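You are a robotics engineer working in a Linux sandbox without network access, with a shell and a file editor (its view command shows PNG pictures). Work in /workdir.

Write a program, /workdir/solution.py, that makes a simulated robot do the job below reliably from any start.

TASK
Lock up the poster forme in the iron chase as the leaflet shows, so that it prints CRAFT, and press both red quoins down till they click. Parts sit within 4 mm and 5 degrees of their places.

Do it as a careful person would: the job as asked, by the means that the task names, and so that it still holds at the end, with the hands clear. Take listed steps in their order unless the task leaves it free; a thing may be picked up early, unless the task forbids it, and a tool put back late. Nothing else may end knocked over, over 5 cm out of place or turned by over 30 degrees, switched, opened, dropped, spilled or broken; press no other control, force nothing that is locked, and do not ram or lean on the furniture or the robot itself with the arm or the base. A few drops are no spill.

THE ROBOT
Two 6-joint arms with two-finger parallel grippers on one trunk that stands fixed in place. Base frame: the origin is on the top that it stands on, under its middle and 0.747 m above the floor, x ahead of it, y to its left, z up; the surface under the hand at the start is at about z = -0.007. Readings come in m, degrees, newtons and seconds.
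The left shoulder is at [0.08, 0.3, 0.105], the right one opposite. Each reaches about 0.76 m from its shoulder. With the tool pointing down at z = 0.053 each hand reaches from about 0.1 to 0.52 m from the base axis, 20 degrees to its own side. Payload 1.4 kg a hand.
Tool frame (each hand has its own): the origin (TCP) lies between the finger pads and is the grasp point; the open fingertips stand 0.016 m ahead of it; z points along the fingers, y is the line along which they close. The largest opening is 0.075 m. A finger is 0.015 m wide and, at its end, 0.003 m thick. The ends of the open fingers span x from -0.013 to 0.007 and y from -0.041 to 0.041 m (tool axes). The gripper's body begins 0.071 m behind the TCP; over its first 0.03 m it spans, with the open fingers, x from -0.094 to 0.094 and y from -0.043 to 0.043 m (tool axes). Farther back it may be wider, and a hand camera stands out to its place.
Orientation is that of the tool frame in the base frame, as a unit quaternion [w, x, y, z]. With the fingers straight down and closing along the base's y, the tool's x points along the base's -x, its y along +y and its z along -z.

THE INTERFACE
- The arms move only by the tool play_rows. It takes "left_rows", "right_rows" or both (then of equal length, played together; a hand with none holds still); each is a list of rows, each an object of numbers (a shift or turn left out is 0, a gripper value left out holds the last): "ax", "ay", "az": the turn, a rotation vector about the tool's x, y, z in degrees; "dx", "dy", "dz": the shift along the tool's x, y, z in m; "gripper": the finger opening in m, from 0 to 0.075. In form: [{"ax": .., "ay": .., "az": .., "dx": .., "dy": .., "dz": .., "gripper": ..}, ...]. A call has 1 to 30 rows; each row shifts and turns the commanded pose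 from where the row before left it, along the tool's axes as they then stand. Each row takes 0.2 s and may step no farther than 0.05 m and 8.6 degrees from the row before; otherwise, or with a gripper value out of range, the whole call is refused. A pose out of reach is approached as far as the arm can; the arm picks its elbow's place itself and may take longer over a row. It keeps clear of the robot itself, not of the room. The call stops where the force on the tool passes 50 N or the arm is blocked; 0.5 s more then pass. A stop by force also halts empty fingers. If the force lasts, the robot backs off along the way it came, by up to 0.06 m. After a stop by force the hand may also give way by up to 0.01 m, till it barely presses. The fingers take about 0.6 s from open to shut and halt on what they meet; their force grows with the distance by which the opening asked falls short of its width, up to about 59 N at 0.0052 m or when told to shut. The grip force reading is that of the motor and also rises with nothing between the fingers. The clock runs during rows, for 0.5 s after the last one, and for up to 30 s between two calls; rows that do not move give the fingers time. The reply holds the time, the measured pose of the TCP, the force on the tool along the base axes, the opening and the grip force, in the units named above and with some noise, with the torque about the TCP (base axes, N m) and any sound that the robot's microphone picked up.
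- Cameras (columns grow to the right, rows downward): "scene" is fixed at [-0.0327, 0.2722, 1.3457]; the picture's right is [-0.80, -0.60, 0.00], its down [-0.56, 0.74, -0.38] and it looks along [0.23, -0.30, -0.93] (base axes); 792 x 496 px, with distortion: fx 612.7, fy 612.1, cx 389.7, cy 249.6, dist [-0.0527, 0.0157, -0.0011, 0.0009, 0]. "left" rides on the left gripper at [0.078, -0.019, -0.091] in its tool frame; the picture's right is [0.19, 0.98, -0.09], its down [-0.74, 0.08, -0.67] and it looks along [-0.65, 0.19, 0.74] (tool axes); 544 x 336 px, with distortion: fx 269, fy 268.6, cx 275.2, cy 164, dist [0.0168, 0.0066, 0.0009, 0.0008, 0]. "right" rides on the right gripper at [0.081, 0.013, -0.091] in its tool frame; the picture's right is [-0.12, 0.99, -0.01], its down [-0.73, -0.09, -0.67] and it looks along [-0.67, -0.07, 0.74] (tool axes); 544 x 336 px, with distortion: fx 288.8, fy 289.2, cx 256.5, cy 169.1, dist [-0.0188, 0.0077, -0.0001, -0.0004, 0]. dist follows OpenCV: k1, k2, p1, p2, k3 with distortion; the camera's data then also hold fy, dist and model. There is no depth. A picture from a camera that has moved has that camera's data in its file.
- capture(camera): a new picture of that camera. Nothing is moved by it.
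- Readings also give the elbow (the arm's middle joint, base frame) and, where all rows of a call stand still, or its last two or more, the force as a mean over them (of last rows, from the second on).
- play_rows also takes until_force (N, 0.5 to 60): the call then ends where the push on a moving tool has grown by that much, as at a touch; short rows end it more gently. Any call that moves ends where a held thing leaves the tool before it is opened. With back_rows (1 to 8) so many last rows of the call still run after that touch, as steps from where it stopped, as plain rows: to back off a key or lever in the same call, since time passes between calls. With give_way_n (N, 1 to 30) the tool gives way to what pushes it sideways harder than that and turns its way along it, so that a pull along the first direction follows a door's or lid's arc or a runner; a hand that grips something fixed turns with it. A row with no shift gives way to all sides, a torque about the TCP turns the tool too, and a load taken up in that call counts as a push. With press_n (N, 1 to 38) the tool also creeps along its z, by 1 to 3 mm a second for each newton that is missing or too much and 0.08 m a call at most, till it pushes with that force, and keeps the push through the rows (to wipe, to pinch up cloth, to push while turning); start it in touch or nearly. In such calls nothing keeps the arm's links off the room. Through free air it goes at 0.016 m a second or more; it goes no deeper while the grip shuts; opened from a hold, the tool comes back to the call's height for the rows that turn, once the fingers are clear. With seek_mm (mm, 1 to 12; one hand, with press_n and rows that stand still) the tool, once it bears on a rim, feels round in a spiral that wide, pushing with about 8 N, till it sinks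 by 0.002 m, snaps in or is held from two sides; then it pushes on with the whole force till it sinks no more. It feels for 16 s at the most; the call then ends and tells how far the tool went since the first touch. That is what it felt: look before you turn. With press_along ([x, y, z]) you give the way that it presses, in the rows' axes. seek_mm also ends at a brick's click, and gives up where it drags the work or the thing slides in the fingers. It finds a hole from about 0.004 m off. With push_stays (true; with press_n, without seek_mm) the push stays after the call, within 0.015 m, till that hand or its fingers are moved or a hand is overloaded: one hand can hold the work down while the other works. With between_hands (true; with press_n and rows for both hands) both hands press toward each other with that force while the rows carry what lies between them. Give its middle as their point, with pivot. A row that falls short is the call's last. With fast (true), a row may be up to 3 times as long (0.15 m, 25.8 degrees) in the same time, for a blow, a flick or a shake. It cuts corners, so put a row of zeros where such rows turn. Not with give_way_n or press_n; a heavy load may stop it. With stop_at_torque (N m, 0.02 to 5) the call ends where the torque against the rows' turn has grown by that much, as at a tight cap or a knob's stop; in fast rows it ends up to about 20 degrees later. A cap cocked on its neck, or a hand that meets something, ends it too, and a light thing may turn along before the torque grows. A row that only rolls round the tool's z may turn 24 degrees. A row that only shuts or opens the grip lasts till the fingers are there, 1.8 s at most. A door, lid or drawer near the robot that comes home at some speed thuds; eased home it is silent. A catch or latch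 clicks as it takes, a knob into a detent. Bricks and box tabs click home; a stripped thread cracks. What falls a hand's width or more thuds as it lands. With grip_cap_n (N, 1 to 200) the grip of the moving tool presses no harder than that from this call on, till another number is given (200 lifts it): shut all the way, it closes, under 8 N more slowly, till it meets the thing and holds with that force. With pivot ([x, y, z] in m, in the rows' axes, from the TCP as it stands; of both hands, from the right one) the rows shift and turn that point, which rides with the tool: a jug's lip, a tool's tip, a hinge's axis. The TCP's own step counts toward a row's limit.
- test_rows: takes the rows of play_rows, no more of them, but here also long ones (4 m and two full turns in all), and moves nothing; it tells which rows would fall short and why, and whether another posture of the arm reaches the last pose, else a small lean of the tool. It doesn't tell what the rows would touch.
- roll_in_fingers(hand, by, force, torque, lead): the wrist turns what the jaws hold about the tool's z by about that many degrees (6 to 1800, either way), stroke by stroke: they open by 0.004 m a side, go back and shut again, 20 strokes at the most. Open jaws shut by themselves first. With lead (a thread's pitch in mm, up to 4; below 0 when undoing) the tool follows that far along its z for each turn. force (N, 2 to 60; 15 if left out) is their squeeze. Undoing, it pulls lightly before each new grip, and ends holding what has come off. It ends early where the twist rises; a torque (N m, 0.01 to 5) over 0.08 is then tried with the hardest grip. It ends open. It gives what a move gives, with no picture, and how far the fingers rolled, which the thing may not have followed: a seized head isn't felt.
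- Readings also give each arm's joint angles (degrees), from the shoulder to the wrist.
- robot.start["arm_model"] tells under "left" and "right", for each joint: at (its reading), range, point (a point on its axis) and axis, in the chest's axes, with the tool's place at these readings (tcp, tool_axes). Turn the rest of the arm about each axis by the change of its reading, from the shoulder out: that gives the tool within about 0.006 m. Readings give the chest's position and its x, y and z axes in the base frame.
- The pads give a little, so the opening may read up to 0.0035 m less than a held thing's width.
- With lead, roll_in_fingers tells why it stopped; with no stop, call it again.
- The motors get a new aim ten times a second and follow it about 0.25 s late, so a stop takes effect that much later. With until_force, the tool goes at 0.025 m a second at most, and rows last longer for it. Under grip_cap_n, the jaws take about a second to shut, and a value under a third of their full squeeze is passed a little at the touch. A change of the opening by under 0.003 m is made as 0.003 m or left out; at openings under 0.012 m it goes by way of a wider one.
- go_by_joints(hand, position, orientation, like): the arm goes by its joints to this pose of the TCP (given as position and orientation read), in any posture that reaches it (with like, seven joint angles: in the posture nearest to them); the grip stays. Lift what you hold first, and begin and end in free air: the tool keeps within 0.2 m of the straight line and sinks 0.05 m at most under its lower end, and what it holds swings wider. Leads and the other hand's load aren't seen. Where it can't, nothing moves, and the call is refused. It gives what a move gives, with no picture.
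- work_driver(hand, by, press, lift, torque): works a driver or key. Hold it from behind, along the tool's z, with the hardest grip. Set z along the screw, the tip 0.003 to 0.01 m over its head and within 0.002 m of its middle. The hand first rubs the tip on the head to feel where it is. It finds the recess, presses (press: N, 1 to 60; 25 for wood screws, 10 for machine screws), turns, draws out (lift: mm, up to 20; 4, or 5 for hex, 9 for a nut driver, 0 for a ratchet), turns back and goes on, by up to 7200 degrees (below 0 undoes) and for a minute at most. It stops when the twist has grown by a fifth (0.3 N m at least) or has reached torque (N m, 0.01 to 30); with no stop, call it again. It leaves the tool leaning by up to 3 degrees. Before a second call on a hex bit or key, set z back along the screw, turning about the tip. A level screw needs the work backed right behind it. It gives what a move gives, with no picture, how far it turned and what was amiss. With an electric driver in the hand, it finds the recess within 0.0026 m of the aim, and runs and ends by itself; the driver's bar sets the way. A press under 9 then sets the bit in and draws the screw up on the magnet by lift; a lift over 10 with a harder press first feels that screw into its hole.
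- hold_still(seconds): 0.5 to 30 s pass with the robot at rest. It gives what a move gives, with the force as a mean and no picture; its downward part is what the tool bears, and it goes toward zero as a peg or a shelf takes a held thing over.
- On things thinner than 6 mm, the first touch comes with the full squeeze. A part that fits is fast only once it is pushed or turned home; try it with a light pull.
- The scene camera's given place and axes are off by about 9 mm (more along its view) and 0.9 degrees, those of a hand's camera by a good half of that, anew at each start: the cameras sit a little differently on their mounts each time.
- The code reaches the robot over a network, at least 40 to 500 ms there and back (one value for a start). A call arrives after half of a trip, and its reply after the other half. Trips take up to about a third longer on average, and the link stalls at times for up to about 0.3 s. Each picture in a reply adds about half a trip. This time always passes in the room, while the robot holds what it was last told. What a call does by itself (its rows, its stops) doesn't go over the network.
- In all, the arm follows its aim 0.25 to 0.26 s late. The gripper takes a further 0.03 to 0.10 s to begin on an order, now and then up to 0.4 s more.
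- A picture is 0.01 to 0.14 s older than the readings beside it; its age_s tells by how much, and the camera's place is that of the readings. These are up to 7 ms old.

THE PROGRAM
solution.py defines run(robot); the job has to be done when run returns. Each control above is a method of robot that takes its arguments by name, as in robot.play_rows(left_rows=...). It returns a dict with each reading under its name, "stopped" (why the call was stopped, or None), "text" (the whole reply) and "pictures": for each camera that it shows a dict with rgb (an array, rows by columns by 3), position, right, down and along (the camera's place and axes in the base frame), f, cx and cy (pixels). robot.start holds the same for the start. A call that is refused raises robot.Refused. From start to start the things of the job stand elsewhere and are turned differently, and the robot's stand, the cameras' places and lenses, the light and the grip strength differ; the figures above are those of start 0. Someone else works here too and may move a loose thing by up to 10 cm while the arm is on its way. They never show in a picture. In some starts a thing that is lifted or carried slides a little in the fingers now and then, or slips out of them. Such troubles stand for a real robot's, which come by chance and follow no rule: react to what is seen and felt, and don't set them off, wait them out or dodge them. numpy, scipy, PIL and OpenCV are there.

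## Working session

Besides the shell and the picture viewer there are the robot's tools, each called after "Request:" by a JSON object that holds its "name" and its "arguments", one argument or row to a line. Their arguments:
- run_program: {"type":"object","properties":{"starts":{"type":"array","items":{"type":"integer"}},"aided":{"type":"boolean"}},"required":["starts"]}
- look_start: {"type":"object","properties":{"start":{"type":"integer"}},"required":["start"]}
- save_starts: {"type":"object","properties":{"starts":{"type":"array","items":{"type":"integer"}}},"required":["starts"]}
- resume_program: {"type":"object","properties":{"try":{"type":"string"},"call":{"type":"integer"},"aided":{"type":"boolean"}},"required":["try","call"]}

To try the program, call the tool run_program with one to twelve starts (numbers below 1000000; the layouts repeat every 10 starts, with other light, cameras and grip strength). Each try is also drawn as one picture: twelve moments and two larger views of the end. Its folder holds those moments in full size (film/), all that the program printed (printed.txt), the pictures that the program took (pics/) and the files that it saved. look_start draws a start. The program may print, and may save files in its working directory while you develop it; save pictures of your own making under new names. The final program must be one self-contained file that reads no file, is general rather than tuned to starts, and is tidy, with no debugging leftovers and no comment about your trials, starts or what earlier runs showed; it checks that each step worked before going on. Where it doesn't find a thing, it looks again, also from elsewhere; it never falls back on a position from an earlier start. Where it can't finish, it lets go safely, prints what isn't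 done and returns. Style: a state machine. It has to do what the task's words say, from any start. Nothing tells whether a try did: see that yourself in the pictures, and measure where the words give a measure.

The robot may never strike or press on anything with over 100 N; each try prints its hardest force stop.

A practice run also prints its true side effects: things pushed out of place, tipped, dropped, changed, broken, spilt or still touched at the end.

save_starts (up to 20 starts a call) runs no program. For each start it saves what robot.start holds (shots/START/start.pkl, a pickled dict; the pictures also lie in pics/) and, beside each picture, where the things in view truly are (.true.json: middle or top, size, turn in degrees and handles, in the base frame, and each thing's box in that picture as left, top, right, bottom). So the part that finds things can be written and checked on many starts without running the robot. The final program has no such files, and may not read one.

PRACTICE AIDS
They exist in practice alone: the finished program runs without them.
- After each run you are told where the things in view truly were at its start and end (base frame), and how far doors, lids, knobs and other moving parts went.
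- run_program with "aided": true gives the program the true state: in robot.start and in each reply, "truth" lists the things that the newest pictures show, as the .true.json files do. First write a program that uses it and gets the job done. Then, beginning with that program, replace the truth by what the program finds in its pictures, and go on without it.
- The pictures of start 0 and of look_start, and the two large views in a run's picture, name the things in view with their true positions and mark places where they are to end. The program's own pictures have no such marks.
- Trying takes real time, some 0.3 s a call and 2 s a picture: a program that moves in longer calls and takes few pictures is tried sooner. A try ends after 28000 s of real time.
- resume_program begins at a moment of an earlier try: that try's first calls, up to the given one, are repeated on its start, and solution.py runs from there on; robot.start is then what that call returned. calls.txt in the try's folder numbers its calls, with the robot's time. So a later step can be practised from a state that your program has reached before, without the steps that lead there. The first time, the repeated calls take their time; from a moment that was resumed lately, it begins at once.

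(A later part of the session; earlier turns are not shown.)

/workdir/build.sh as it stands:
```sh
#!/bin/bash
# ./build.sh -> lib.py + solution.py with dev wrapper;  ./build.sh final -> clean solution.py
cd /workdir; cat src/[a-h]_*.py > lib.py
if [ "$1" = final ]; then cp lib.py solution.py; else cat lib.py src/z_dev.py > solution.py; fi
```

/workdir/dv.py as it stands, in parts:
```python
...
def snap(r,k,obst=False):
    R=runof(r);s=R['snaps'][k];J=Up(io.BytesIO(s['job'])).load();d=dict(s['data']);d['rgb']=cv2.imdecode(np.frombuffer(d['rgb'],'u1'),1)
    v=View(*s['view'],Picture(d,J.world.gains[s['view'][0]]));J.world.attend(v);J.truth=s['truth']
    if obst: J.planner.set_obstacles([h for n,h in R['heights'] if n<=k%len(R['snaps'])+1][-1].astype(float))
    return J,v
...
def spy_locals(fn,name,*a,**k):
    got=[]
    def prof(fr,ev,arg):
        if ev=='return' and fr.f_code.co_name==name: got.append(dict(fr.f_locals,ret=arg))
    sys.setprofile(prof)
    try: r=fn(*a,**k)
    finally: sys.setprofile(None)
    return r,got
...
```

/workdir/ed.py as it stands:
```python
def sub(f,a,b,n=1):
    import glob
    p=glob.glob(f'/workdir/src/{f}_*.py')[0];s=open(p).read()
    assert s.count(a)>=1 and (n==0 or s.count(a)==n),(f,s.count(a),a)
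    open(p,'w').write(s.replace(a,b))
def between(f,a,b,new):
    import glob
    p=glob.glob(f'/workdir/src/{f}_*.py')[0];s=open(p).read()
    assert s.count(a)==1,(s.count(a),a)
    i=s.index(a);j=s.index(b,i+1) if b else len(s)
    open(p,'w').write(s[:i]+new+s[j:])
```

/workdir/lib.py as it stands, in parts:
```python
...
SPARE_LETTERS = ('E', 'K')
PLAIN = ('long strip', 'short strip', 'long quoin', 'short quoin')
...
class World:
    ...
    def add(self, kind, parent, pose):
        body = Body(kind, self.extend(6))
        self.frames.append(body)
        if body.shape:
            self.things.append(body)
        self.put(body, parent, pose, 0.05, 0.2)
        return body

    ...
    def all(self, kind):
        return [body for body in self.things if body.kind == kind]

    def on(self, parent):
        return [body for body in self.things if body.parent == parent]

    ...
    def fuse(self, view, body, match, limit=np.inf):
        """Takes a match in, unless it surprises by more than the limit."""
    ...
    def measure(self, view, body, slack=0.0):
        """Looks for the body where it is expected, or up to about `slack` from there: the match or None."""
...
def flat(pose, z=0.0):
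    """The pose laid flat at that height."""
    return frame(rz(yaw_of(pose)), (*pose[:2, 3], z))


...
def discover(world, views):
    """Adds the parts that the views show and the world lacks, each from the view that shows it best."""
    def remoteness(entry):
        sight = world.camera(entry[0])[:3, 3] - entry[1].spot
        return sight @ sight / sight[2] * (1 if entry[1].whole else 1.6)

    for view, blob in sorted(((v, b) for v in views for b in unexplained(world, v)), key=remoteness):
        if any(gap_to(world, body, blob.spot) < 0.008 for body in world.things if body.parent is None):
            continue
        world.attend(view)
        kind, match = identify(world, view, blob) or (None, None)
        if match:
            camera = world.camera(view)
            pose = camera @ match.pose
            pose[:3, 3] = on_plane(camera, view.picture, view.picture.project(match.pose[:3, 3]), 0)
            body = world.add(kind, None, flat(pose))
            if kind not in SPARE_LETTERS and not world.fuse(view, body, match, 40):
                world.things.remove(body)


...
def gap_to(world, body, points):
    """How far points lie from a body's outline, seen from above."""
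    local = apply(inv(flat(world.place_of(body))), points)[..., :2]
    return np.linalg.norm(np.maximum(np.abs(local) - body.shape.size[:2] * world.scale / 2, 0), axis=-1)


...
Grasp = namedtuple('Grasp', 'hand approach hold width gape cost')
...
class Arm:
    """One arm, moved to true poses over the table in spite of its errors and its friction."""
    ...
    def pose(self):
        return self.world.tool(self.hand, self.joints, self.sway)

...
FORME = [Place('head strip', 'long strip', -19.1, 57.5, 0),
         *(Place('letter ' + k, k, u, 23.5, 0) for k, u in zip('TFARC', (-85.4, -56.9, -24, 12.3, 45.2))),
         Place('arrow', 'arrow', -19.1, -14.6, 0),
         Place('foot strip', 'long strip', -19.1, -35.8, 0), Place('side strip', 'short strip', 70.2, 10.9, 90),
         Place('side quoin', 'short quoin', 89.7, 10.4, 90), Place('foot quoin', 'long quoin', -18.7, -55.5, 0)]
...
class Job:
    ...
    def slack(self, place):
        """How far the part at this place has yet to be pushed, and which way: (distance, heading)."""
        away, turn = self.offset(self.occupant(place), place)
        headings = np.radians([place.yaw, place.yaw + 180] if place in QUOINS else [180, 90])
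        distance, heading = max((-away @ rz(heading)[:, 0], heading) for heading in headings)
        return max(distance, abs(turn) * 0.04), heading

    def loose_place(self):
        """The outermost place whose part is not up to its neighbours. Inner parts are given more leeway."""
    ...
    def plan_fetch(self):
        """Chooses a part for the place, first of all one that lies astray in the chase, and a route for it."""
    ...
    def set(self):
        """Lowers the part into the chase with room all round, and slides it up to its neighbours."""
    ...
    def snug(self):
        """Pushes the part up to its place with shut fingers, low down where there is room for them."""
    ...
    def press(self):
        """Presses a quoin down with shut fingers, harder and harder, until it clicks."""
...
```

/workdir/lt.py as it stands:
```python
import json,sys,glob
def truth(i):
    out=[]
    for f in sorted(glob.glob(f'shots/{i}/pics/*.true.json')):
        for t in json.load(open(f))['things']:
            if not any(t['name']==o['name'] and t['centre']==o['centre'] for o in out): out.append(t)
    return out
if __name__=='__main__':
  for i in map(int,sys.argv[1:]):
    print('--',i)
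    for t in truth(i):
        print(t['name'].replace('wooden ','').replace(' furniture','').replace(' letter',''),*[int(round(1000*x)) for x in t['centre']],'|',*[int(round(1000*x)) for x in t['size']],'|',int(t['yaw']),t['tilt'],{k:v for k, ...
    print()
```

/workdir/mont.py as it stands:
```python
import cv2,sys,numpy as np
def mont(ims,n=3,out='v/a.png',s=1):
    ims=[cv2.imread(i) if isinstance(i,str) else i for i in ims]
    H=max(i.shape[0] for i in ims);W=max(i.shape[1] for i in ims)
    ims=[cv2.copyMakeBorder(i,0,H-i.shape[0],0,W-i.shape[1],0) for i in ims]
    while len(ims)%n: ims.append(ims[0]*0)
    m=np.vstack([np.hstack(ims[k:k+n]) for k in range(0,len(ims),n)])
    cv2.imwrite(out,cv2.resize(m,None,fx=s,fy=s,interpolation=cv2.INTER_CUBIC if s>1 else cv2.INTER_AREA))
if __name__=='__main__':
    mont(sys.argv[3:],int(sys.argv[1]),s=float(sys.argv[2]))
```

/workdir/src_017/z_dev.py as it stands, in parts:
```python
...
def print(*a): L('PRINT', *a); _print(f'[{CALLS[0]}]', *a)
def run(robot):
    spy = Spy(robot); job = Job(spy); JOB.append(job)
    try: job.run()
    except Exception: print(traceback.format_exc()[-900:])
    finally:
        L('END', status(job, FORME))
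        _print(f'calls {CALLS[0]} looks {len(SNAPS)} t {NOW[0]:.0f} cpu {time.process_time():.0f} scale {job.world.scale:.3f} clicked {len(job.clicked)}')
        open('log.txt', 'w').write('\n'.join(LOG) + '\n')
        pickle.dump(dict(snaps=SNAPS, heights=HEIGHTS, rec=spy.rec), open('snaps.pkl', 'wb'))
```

```bash
cd /workdir && export OMP_NUM_THREADS=1 OPENBLAS_NUM_THREADS=1 && python3 lt.py 0 | grep -i " k \| r \|chase"; python3 t11.py -v 17_10 | grep -v "None \[\]" | cut -c1-200; sed -n '/def compare/,$p' t2.py | head -30
```

```text
iron chase 300 -91 1 | 228 162 15 | -86 0 ; t 451 82 5 | 28 49 22 | 70 0 ; f 58 151 5 | 27 49 22 | 25 0 ; a 255 108 5 | 37 49 22 | -56 0 ; r 424 -132 5 | 33 49 22 | -162 0 ; c 310 162 5 | 30 49 22 | 84 0 ; arrow block 269 -256 5 | 156 25 22 | -7 0 ; long strip 136 -465 1 | 156 16 15 | -53 0 ; long strip 289 -348 1 | 156 16 15 | 4 0 ; short strip 426 -423 1 | 106 16 15 | -120 0 ; long wedge quoin 153 -9 4 | 97 19 21 | 70 0 ; short wedge quoin 153 115 4 | 19 54 21 | -31 0 ; k 387 303 5 | 35 48 22 | -68 0 ; e 360 231 6 | 25 49 24 | -111 0 ; cardboard core 327 -574 126 | 56 56 265 | 11 0 ; tub 644 -452 57 | 132 132 128 | -110 0 ; 
[6] [159. 102.] 57x22 True short quoin ['short quoin 1.00/0.00/0.24']
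[8] [365. 217.] 52x27 True E ['E 1.00/0.03/0.30', 'F 0.89/0.05/0.56', 'T 0.67/0.14/0.77', 'K 0.55/0.09/0.78']
[17] [156. -22.] 99x22 True long quoin ['long quoin 1.00/0.00/0.30', 'short quoin 0.65/0.02/0.50']
[19] [ 266. -272.] 162x29 True arrow ['arrow 1.00/0.01/0.26', 'arrow 0.83/0.04/0.50']
[21] [ 129. -474.] 158x21 True long strip ['long strip 1.00/0.00/0.19', 'short strip 0.26/0.01/0.35']
[6] [ 64. 138.] 55x30 True F ['F 1.00/0.03/0.24', 'E 0.85/0.05/0.62', 'T 0.63/0.12/0.74', 'C 0.53/0.12/0.82', 'R 0.60/0.12/0.76']
[4] [317. 147.] 52x33 True C ['C 1.00/0.03/0.36', 'C 0.86/0.07/0.68', 'R 0.73/0.06/0.80', 'A 0.64/0.10/0.80', 'F 0.38/0.12/0.89']
[4] [260.  95.] 52x40 True A ['A 0.99/0.03/0.32', 'K 0.63/0.09/0.76', 'R 0.67/0.07/0.81', 'A 0.54/0.10/0.81', 'K 0.56/0.09/0.79']
[2] [395. 291.] 51x37 True K ['K 1.00/0.04/0.34', 'R 0.74/0.07/0.79', 'R 0.64/0.08/0.80', 'A 0.57/0.12/0.80', 'A 0.70/0.10/0.71']
[13] [ 288. -363.] 158x19 True long strip ['long strip 1.00/0.00/0.30', 'short strip 0.31/0.02/0.48']
[20] [ 419. -439.] 108x20 True short strip ['short strip 1.00/0.00/0.31']
[4] [454.  66.] 56x31 True T ['T 1.00/0.02/0.28', 'T 0.69/0.05/0.62', 'F 0.56/0.07/0.74', 'E 0.55/0.08/0.79', 'E 0.57/0.09/0.80']
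[14] [ 425. -149.] 53x38 True R ['R 1.00/0.03/0.36', 'K 0.75/0.05/0.64', 'A 0.82/0.05/0.63', 'R 0.80/0.05/0.68', 'C 0.74/0.08/0.80']
[14] [ 573. -246.] 94x55 True None ['T 0.55/0.14/0.86', 'F 0.40/0.17/0.71', 'T 0.44/0.16/0.92', 'R 0.48/0.14/0.71', 'C 0.43/0.13/0.72']
[5] [593.  49.] 77x50 True None ['R 0.46/0.07/0.82', 'E 0.51/0.10/0.72', 'R 0.30/0.10/0.83', 'F 0.59/0.11/0.71', 'C 0.49/0.09/0.77']
[16] [596.  63.] 81x50 True None ['F 0.65/0.07/0.67', 'T 0.72/0.08/0.64', 'E 0.67/0.07/0.68', 'R 0.69/0.07/0.78', 'R 0.67/0.07/0.84']
[15] [ 589. -261.] 90x76 True None ['K 0.42/0.14/0.97', 'T 0.42/0.12/0.86', 'F 0.59/0.16/0.72', 'A 0.42/0.12/0.75', 'C 0.63/0.10/0.68']
[15] [ 606. -150.] 80x55 True None ['R 0.45/0.12/0.71', 'C 0.51/0.11/0.72', 'E 0.51/0.13/0.74', 'F 0.49/0.11/0.81', 'C 0.47/0.12/0.73']
[19] [ 605. -126.] 97x52 True None ['R 0.61/0.11/0.74', 'C 0.52/0.14/0.71', 'E 0.49/0.14/0.73', 'F 0.53/0.13/0.73', 'R 0.37/0.12/0.70']
[20] [ 326. -634.] 148x87 False None ['arrow 0.09/0.13/0.92', 'long strip 0.27/0.08/0.79', 'arrow 0.10/0.16/0.90', 'short strip 0.36/0.09/0.75']
[8] [598.  20.] 81x64 True None ['R 0.51/0.09/0.73', 'A 0.33/0.08/1.14', 'E 0.45/0.12/0.77', 'K 0.50/0.08/0.77', 'F 0.51/0.11/0.76']
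[12] [ 415. -645.] 261x123 False None ['long strip 0.24/0.13/0.82', 'arrow 0.20/0.12/0.82', 'arrow 0.23/0.12/0.79', 'short strip 0.24/0.12/0.77']
[11] [ 336. -598.] 91x74 False None ['short strip 0.44/0.08/0.72', 'T 0.06/0.20/1.04', 'T 0.10/0.21/1.05', 'A 0.14/0.24/1.04', 'A 0.11/0.25/1.06']
[21] [ 297. -579.] 52x29 False None ['F 0.48/0.04/0.65', 'T 0.38/0.06/0.68', 'K 0.44/0.03/0.66', 'A 0.48/0.09/0.75', 'T 0.45/0.06/0.63']
[7] [ 586. -294.] 107x70 True None ['K 0.25/0.12/0.95', 'A 0.33/0.18/0.92', 'T 0.41/0.18/0.89', 'T 0.59/0.17/0.92', 'A 0.49/0.15/0.90']
[6] [617.  50.] 79x74 True None ['K 0.33/0.10/0.91', 'E 0.22/0.11/0.94', 'F 0.23/0.10/0.93', 'R 0.28/0.10/0.93', 'A 0.33/0.09/0.92']
[14] [ 584. -139.] 73x38 False None ['E 0.57/0.12/0.65', 'R 0.51/0.10/0.66', 'C 0.60/0.09/0.65', 'R 0.62/0.09/0.65', 'F 0.60/0.12/0.64']
[17] [620.  64.] 88x72 True None ['K 0.31/0.08/0.93', 'T 0.30/0.07/0.87', 'F 0.62/0.10/0.75', 'E 0.22/0.12/1.01', 'R 0.62/0.09/0.78']
[4] [595.  67.] 62x27 False None ['E 0.76/0.10/0.60', 'F 0.78/0.10/0.59', 'T 0.39/0.09/0.85', 'E 0.78/0.07/0.56']
[17] [ 632. -166.] 81x77 True None ['K 0.46/0.10/0.83', 'R 0.46/0.13/0.77', 'C 0.46/0.13/0.75', 'F 0.59/0.16/0.90', 'A 0.44/0.10/0.61']
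[19] [599.  89.] 102x46 True None ['E 0.58/0.05/0.72', 'T 0.59/0.07/0.73', 'E 0.64/0.06/0.83', 'F 0.60/0.06/0.71', 'C 0.68/0.06/0.79']
[19] [ 586. -219.] 103x35 False None ['T 0.47/0.11/0.94', 'E 0.48/0.14/0.95', 'R 0.67/0.16/1.00', 'A 0.67/0.13/0.93', 'E 0.47/0.12/0.89']
[18] [586.  73.] 71x25 False None ['T 0.28/0.06/0.87', 'K 0.33/0.06/0.87', 'E 0.52/0.09/0.66', 'T 0.59/0.10/0.72', 'F 0.61/0.09/0.68']
[16] [ 602. -151.] 54x53 False None ['C 0.39/0.09/0.65', 'R 0.56/0.06/0.68', 'A 0.47/0.05/0.58', 'E 0.54/0.08/0.60', 'R 0.45/0.07/0.65']
[15] [599.  63.] 65x41 False None ['E 0.65/0.07/0.59', 'R 0.71/0.06/0.71', 'R 0.71/0.05/0.80', 'F 0.72/0.08/0.61', 'C 0.58/0.06/0.66']
[17] [ 617. -239.] 94x28 False None ['F 0.62/0.13/0.73', 'E 0.54/0.11/0.80', 'T 0.62/0.15/0.65', 'C 0.68/0.10/0.60', 'C 0.41/0.08/0.73']
[19] [378. 239.] 131x57 False C ['long strip 0.39/0.03/0.75', 'short strip 0.43/0.06/0.80', 'T 0.89/0.04/0.43', 'F 0.63/0.03/0.68', 'C 0.98/0.03/0.45']
17_10 True 45 s 0.956 sim scale 1.0077 rot -0.2 res 0.7 true s 0.965 missing [] ['WRONG C is wooden k letter tilt 0 ']
def compare(W,log):
    tr={}
    for e in log:
        for t in e[2].get('truth',[]):
            if kind_of(t['name']) in SHAPES: tr[(t['name'],round(t['centre'][0],2))]=t
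    out=[];A=[];B=[]
    for b in W.things:
        c=[t for t in tr.values() if np.linalg.norm(b.pose[:2,3]-t['centre'][:2])<.04]
        t=min(c,key=lambda t:np.linalg.norm(b.pose[:2,3]-t['centre'][:2])) if c else None
        if t is None: out.append(f'{b.kind}?{b.pose[:2,3].round(2)}')
        elif kind_of(t['name'])!=b.kind or abs(wrap(yaw_of(b.pose)/DEG-t['yaw']-90*(b.kind=='short quoin'),180 if b.kind in PLAIN else 360))>8: out.append(f"WRONG {b.kind} is {t['name']} tilt {t['tilt']} ")
        elif b.kind not in SPARE_LETTERS: A.append(b.pose[:2,3]);B.append(t['centre'][:2])
    miss=[k for k in SHAPES if len(W.all(k))<1+(k=='long strip')]
    s=''
    if len(A)>2:
        a=np.array(A)@(1,1j);b=np.array(B)@(1,1j);k=np.polyfit(a,b,1);ch=[t for t in tr.values() if 'chase' in t['name']][0]
        s=f'sim scale {abs(k[0]):.4f} rot {np.angle(k[0])/DEG:.1f} res {abs(np.polyval(k,a)-b).max()*1000:.1f} true s {(ch["size"][0]+ch["size"][1])/.404:.3f}'
    print(f's {W.scale:.3f}',s,'missing',miss,out)
if __name__=='__main__':
  for f in sorted(glob.glob('runs/007*/log.pkl')):
    if len(sys.argv)>1 and f.split('start')[1].split('/')[0] not in sys.argv[1:]: continue
    t0=time.time();log,W,views=load(f);ok=map_table(W,views);print(f[9:17],ok,round(time.time()-t0),end=' ');compare(W,log);sys.stdout.flush()
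    n=f.split('start')[1].split('/')[0];W.H=carve(W,views);pickle.dump(W,open(f'v/W{n}.pkl','wb'))
    im=cv2.applyColorMap((W.H/.3*255).astype('u1'),cv2.COLORMAP_TURBO)
    for b in W.things: im[gap_to(W,b,GRID)==0]=255 if b.kind!='chase' else 128
    cv2.imwrite(f'v/H{n}.png',im[::-1,::-1])
    if len(sys.argv)==2:
        ims=[]
        for v in views: W.attend(v);ims.append(overlay(v.picture,[W.expect(v,v.hand)[0]]+W.scenery(v)))
        mont(ims[:9],3);mont(ims[9:],3,'v/b.png')
```

View /workdir/v/a.png

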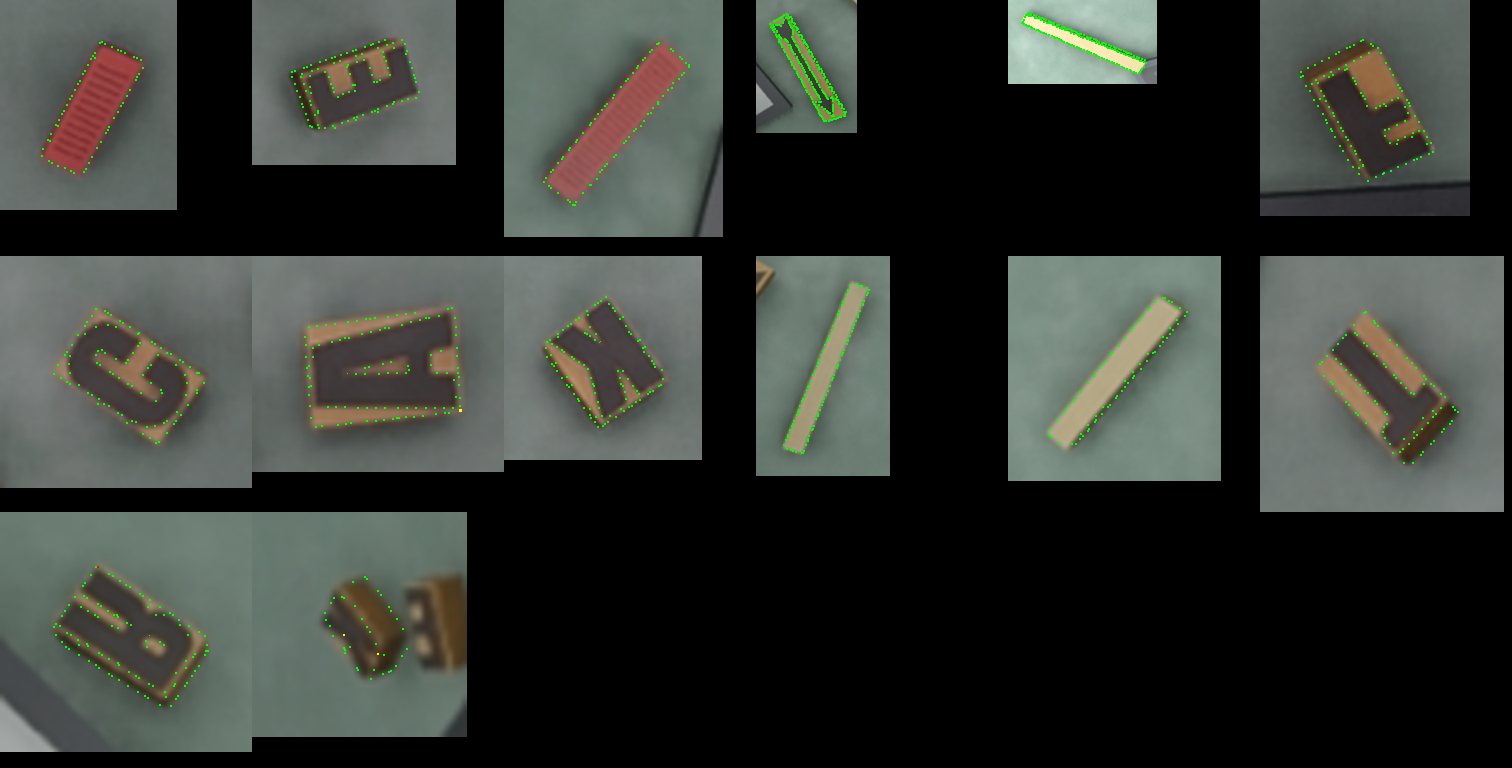

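```bash
cd /workdir && export OMP_NUM_THREADS=1 OPENBLAS_NUM_THREADS=1 && python3 - <<'E'
from ed import *
sub('d','''    for view, blob in sorted(((v, b)''','''    def vacant(spot):
        return all(gap_to(world, body, spot) > 0.008 for body in world.on(None))

    for view, blob in sorted(((v, b)''')
sub('d','''        if any(gap_to(world, body, blob.spot) < 0.008 for body in world.things if body.parent is None):
''','''        if not vacant(blob.spot):
''')
sub('d','''            body = world.add(kind, None, flat(pose))
            if kind not in SPARE_LETTERS and not world.fuse(view, body, match, 40):
                world.things.remove(body)
''','''            if vacant(pose[:3, 3]):
                body = world.add(kind, None, flat(pose))
                if kind not in SPARE_LETTERS and not world.fuse(view, body, match, 40):
                    world.things.remove(body)
''')
sub('z',"    except Exception: print(","    except Exception: print(os.getcwd(), ")
E
./build.sh; cat > t8.py <<'E'
# offline: planning from a recorded look with a robot that allows everything
from dv import *
class Fake:
    class Refused(Exception): pass
    def test_rows(s,**k): return {'text':''}
def job(r,k):
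    J,v=snap(r,k,True);J.robot=Fake();J.planner.failures=getattr(J.planner,'failures',[]);J.confirmed=set();J.lost=None
    for a in J.arms.values(): a.robot=J.robot
    J.park=lambda:None
    return J,v
if __name__=='__main__':
    J,v=job(sys.argv[1],int(sys.argv[2]))
    for J.place in FORME:
        t=time.time()
        try: s=J.plan_fetch();g=J.grasp;print(J.place.name,s,g.hand,f'w {g.width*1000:.0f} gape {(g.gape-g.width)*1000:.0f} cost {g.cost:.1f}',None if J.spot is None else J.spot[:2,3],f'{time.time()-t:.1f}s')
        except Setback as e: print(e)
E
python3 - <<'E'
import lib
lib.Grasp.__new__.__defaults__=(0,)
import sys;sys.argv=['t8','17_13','30'];exec(open('t8.py').read())
J,v=job('17_13',92);J.place=FORME[7]
print(J.slack(J.place),J.loose_place())
r,g=None,None
def stop(*a,**k): raise KeyError
lib.Arm.travel=stop
t=time.time()
try: J.snug()
except KeyError: l=sys.exc_info()[2].tb_next.tb_frame.f_locals;print(l['poke'].cost,l['poke'].approach,time.time()-t)
J,v=job('17_13',115);J.place=FORME[9]
try: J.press()
except KeyError: l=sys.exc_info()[2].tb_next.tb_frame.f_locals;print(l['poke'].cost,l['poke'].approach)
for r in ('17_10','17_11','17_12','17_13'):
  for k in range(30,90):
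    J,v=snap(r,k);W=J.world
    if J.part and J.part.parent is None and J.part.kind not in PLAIN and J.part in W.things and J.arm.pose[2,3]>.055:
        W.measure(v,J.part,.012);ok,g=spy_locals(reads_true,'reads_true',W,v,J.part);m=g[0]['merits'];print(r,k,J.part.kind,ok,[f'{a[0]}{a[1]:.0f} {m[a]:.2f}' for a in sorted(m,key=m.get)[::-1][:2]],end='; ')
E
```

```text
head strip State.PICK right w 16 gape 18 cost 0.6 None 0.4s
letter T State.PICK left w 28 gape 18 cost 10.6 None 0.1s
letter F State.PICK left w 26 gape 18 cost 0.0 None 0.1s
letter A State.PICK left w 48 gape 18 cost 0.3 None 0.1s
letter R State.PICK left w 33 gape 18 cost 0.0 None 0.1s
letter C State.PICK left w 29 gape 18 cost 3.8 None 0.1s
arrow State.PICK left w 24 gape 18 cost 0.6 None 0.2s
foot strip State.PICK right w 16 gape 18 cost 0.2 None 0.5s
side strip State.PICK right w 16 gape 18 cost 0.1 None 0.1s
side quoin State.PICK left w 19 gape 18 cost 1.5 None 0.1s
foot quoin State.PICK left w 19 gape 18 cost 3.6 None 0.2s
(np.float64(0.01219881836187732), np.float64(1.5707963267948966)) Place(name='foot strip', kind='long strip', u=-19.1, v=-35.8, yaw=0)
5.108367371697455 [[ 1.    -0.     0.    -0.013]
 [-0.    -0.985  0.174 -0.061]
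 [-0.    -0.174 -0.985  0.027]
 [ 0.     0.     0.     1.   ]] 0.1496126651763916
2.2902419906510145 [[-0.005 -1.     0.     0.085]
 [-1.     0.005  0.     0.007]
 [ 0.     0.    -1.     0.045]
 [ 0.     0.     0.     1.   ]]
17_10 38 T True ['T0 0.60', 'T3 -0.33']; 17_10 46 F True ['F0 0.45', 'E0 -0.34']; 17_10 54 A True ['A0 0.54', 'R0 -0.43']; 17_10 62 R True ['R0 0.30', 'R3 -0.05']; 17_10 70 C True ['C0 0.45', 'C3 -0.01']; 17_10 78 arrow True ['arrow0 0.60', 'arrow3 0.14']; 17_11 38 T True ['T0 0.63', 'T3 -0.36']; 17_11 46 F True ['F0 0.54', 'E0 -0.08']; 17_11 54 A True ['A0 0.55', 'R0 -0.64']; 17_11 62 R True ['R0 0.13', 'A0 -0.64']; 17_11 65 R True ['R0 0.19', 'A0 -0.33']; 17_11 73 C True ['C0 0.44', 'C3 0.08']; 17_11 81 arrow True ['arrow0 0.62', 'arrow3 -0.50']; 17_12 38 T True ['T0 0.57', 'T3 -0.39']; 17_12 46 F True ['F0 0.56', 'E0 -0.33']; 17_12 54 A True ['A0 0.54', 'K0 -0.84']; 17_12 57 A True ['A0 0.54', 'R0 -0.84']; 17_12 58 A True ['A0 0.53', 'R0 -0.49']; 17_12 66 R True ['R0 0.28', 'R3 -0.50']; 17_12 74 C True ['C0 0.46', 'C3 -0.15']; 17_12 82 arrow True ['arrow0 0.53', 'arrow3 -0.22']; 17_13 38 T True ['T0 0.60', 'T3 -0.42']; 17_13 46 F True ['F0 0.60', 'E0 -0.21']; 17_13 54 A True ['A0 0.54', 'R0 -0.33']; 17_13 62 R True ['R0 0.31', 'R3 -0.26']; 17_13 70 C True ['C0 0.49', 'C3 -0.08']; 17_13 78 arrow True ['arrow0 0.58', 'arrow3 -0.20']; 
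```

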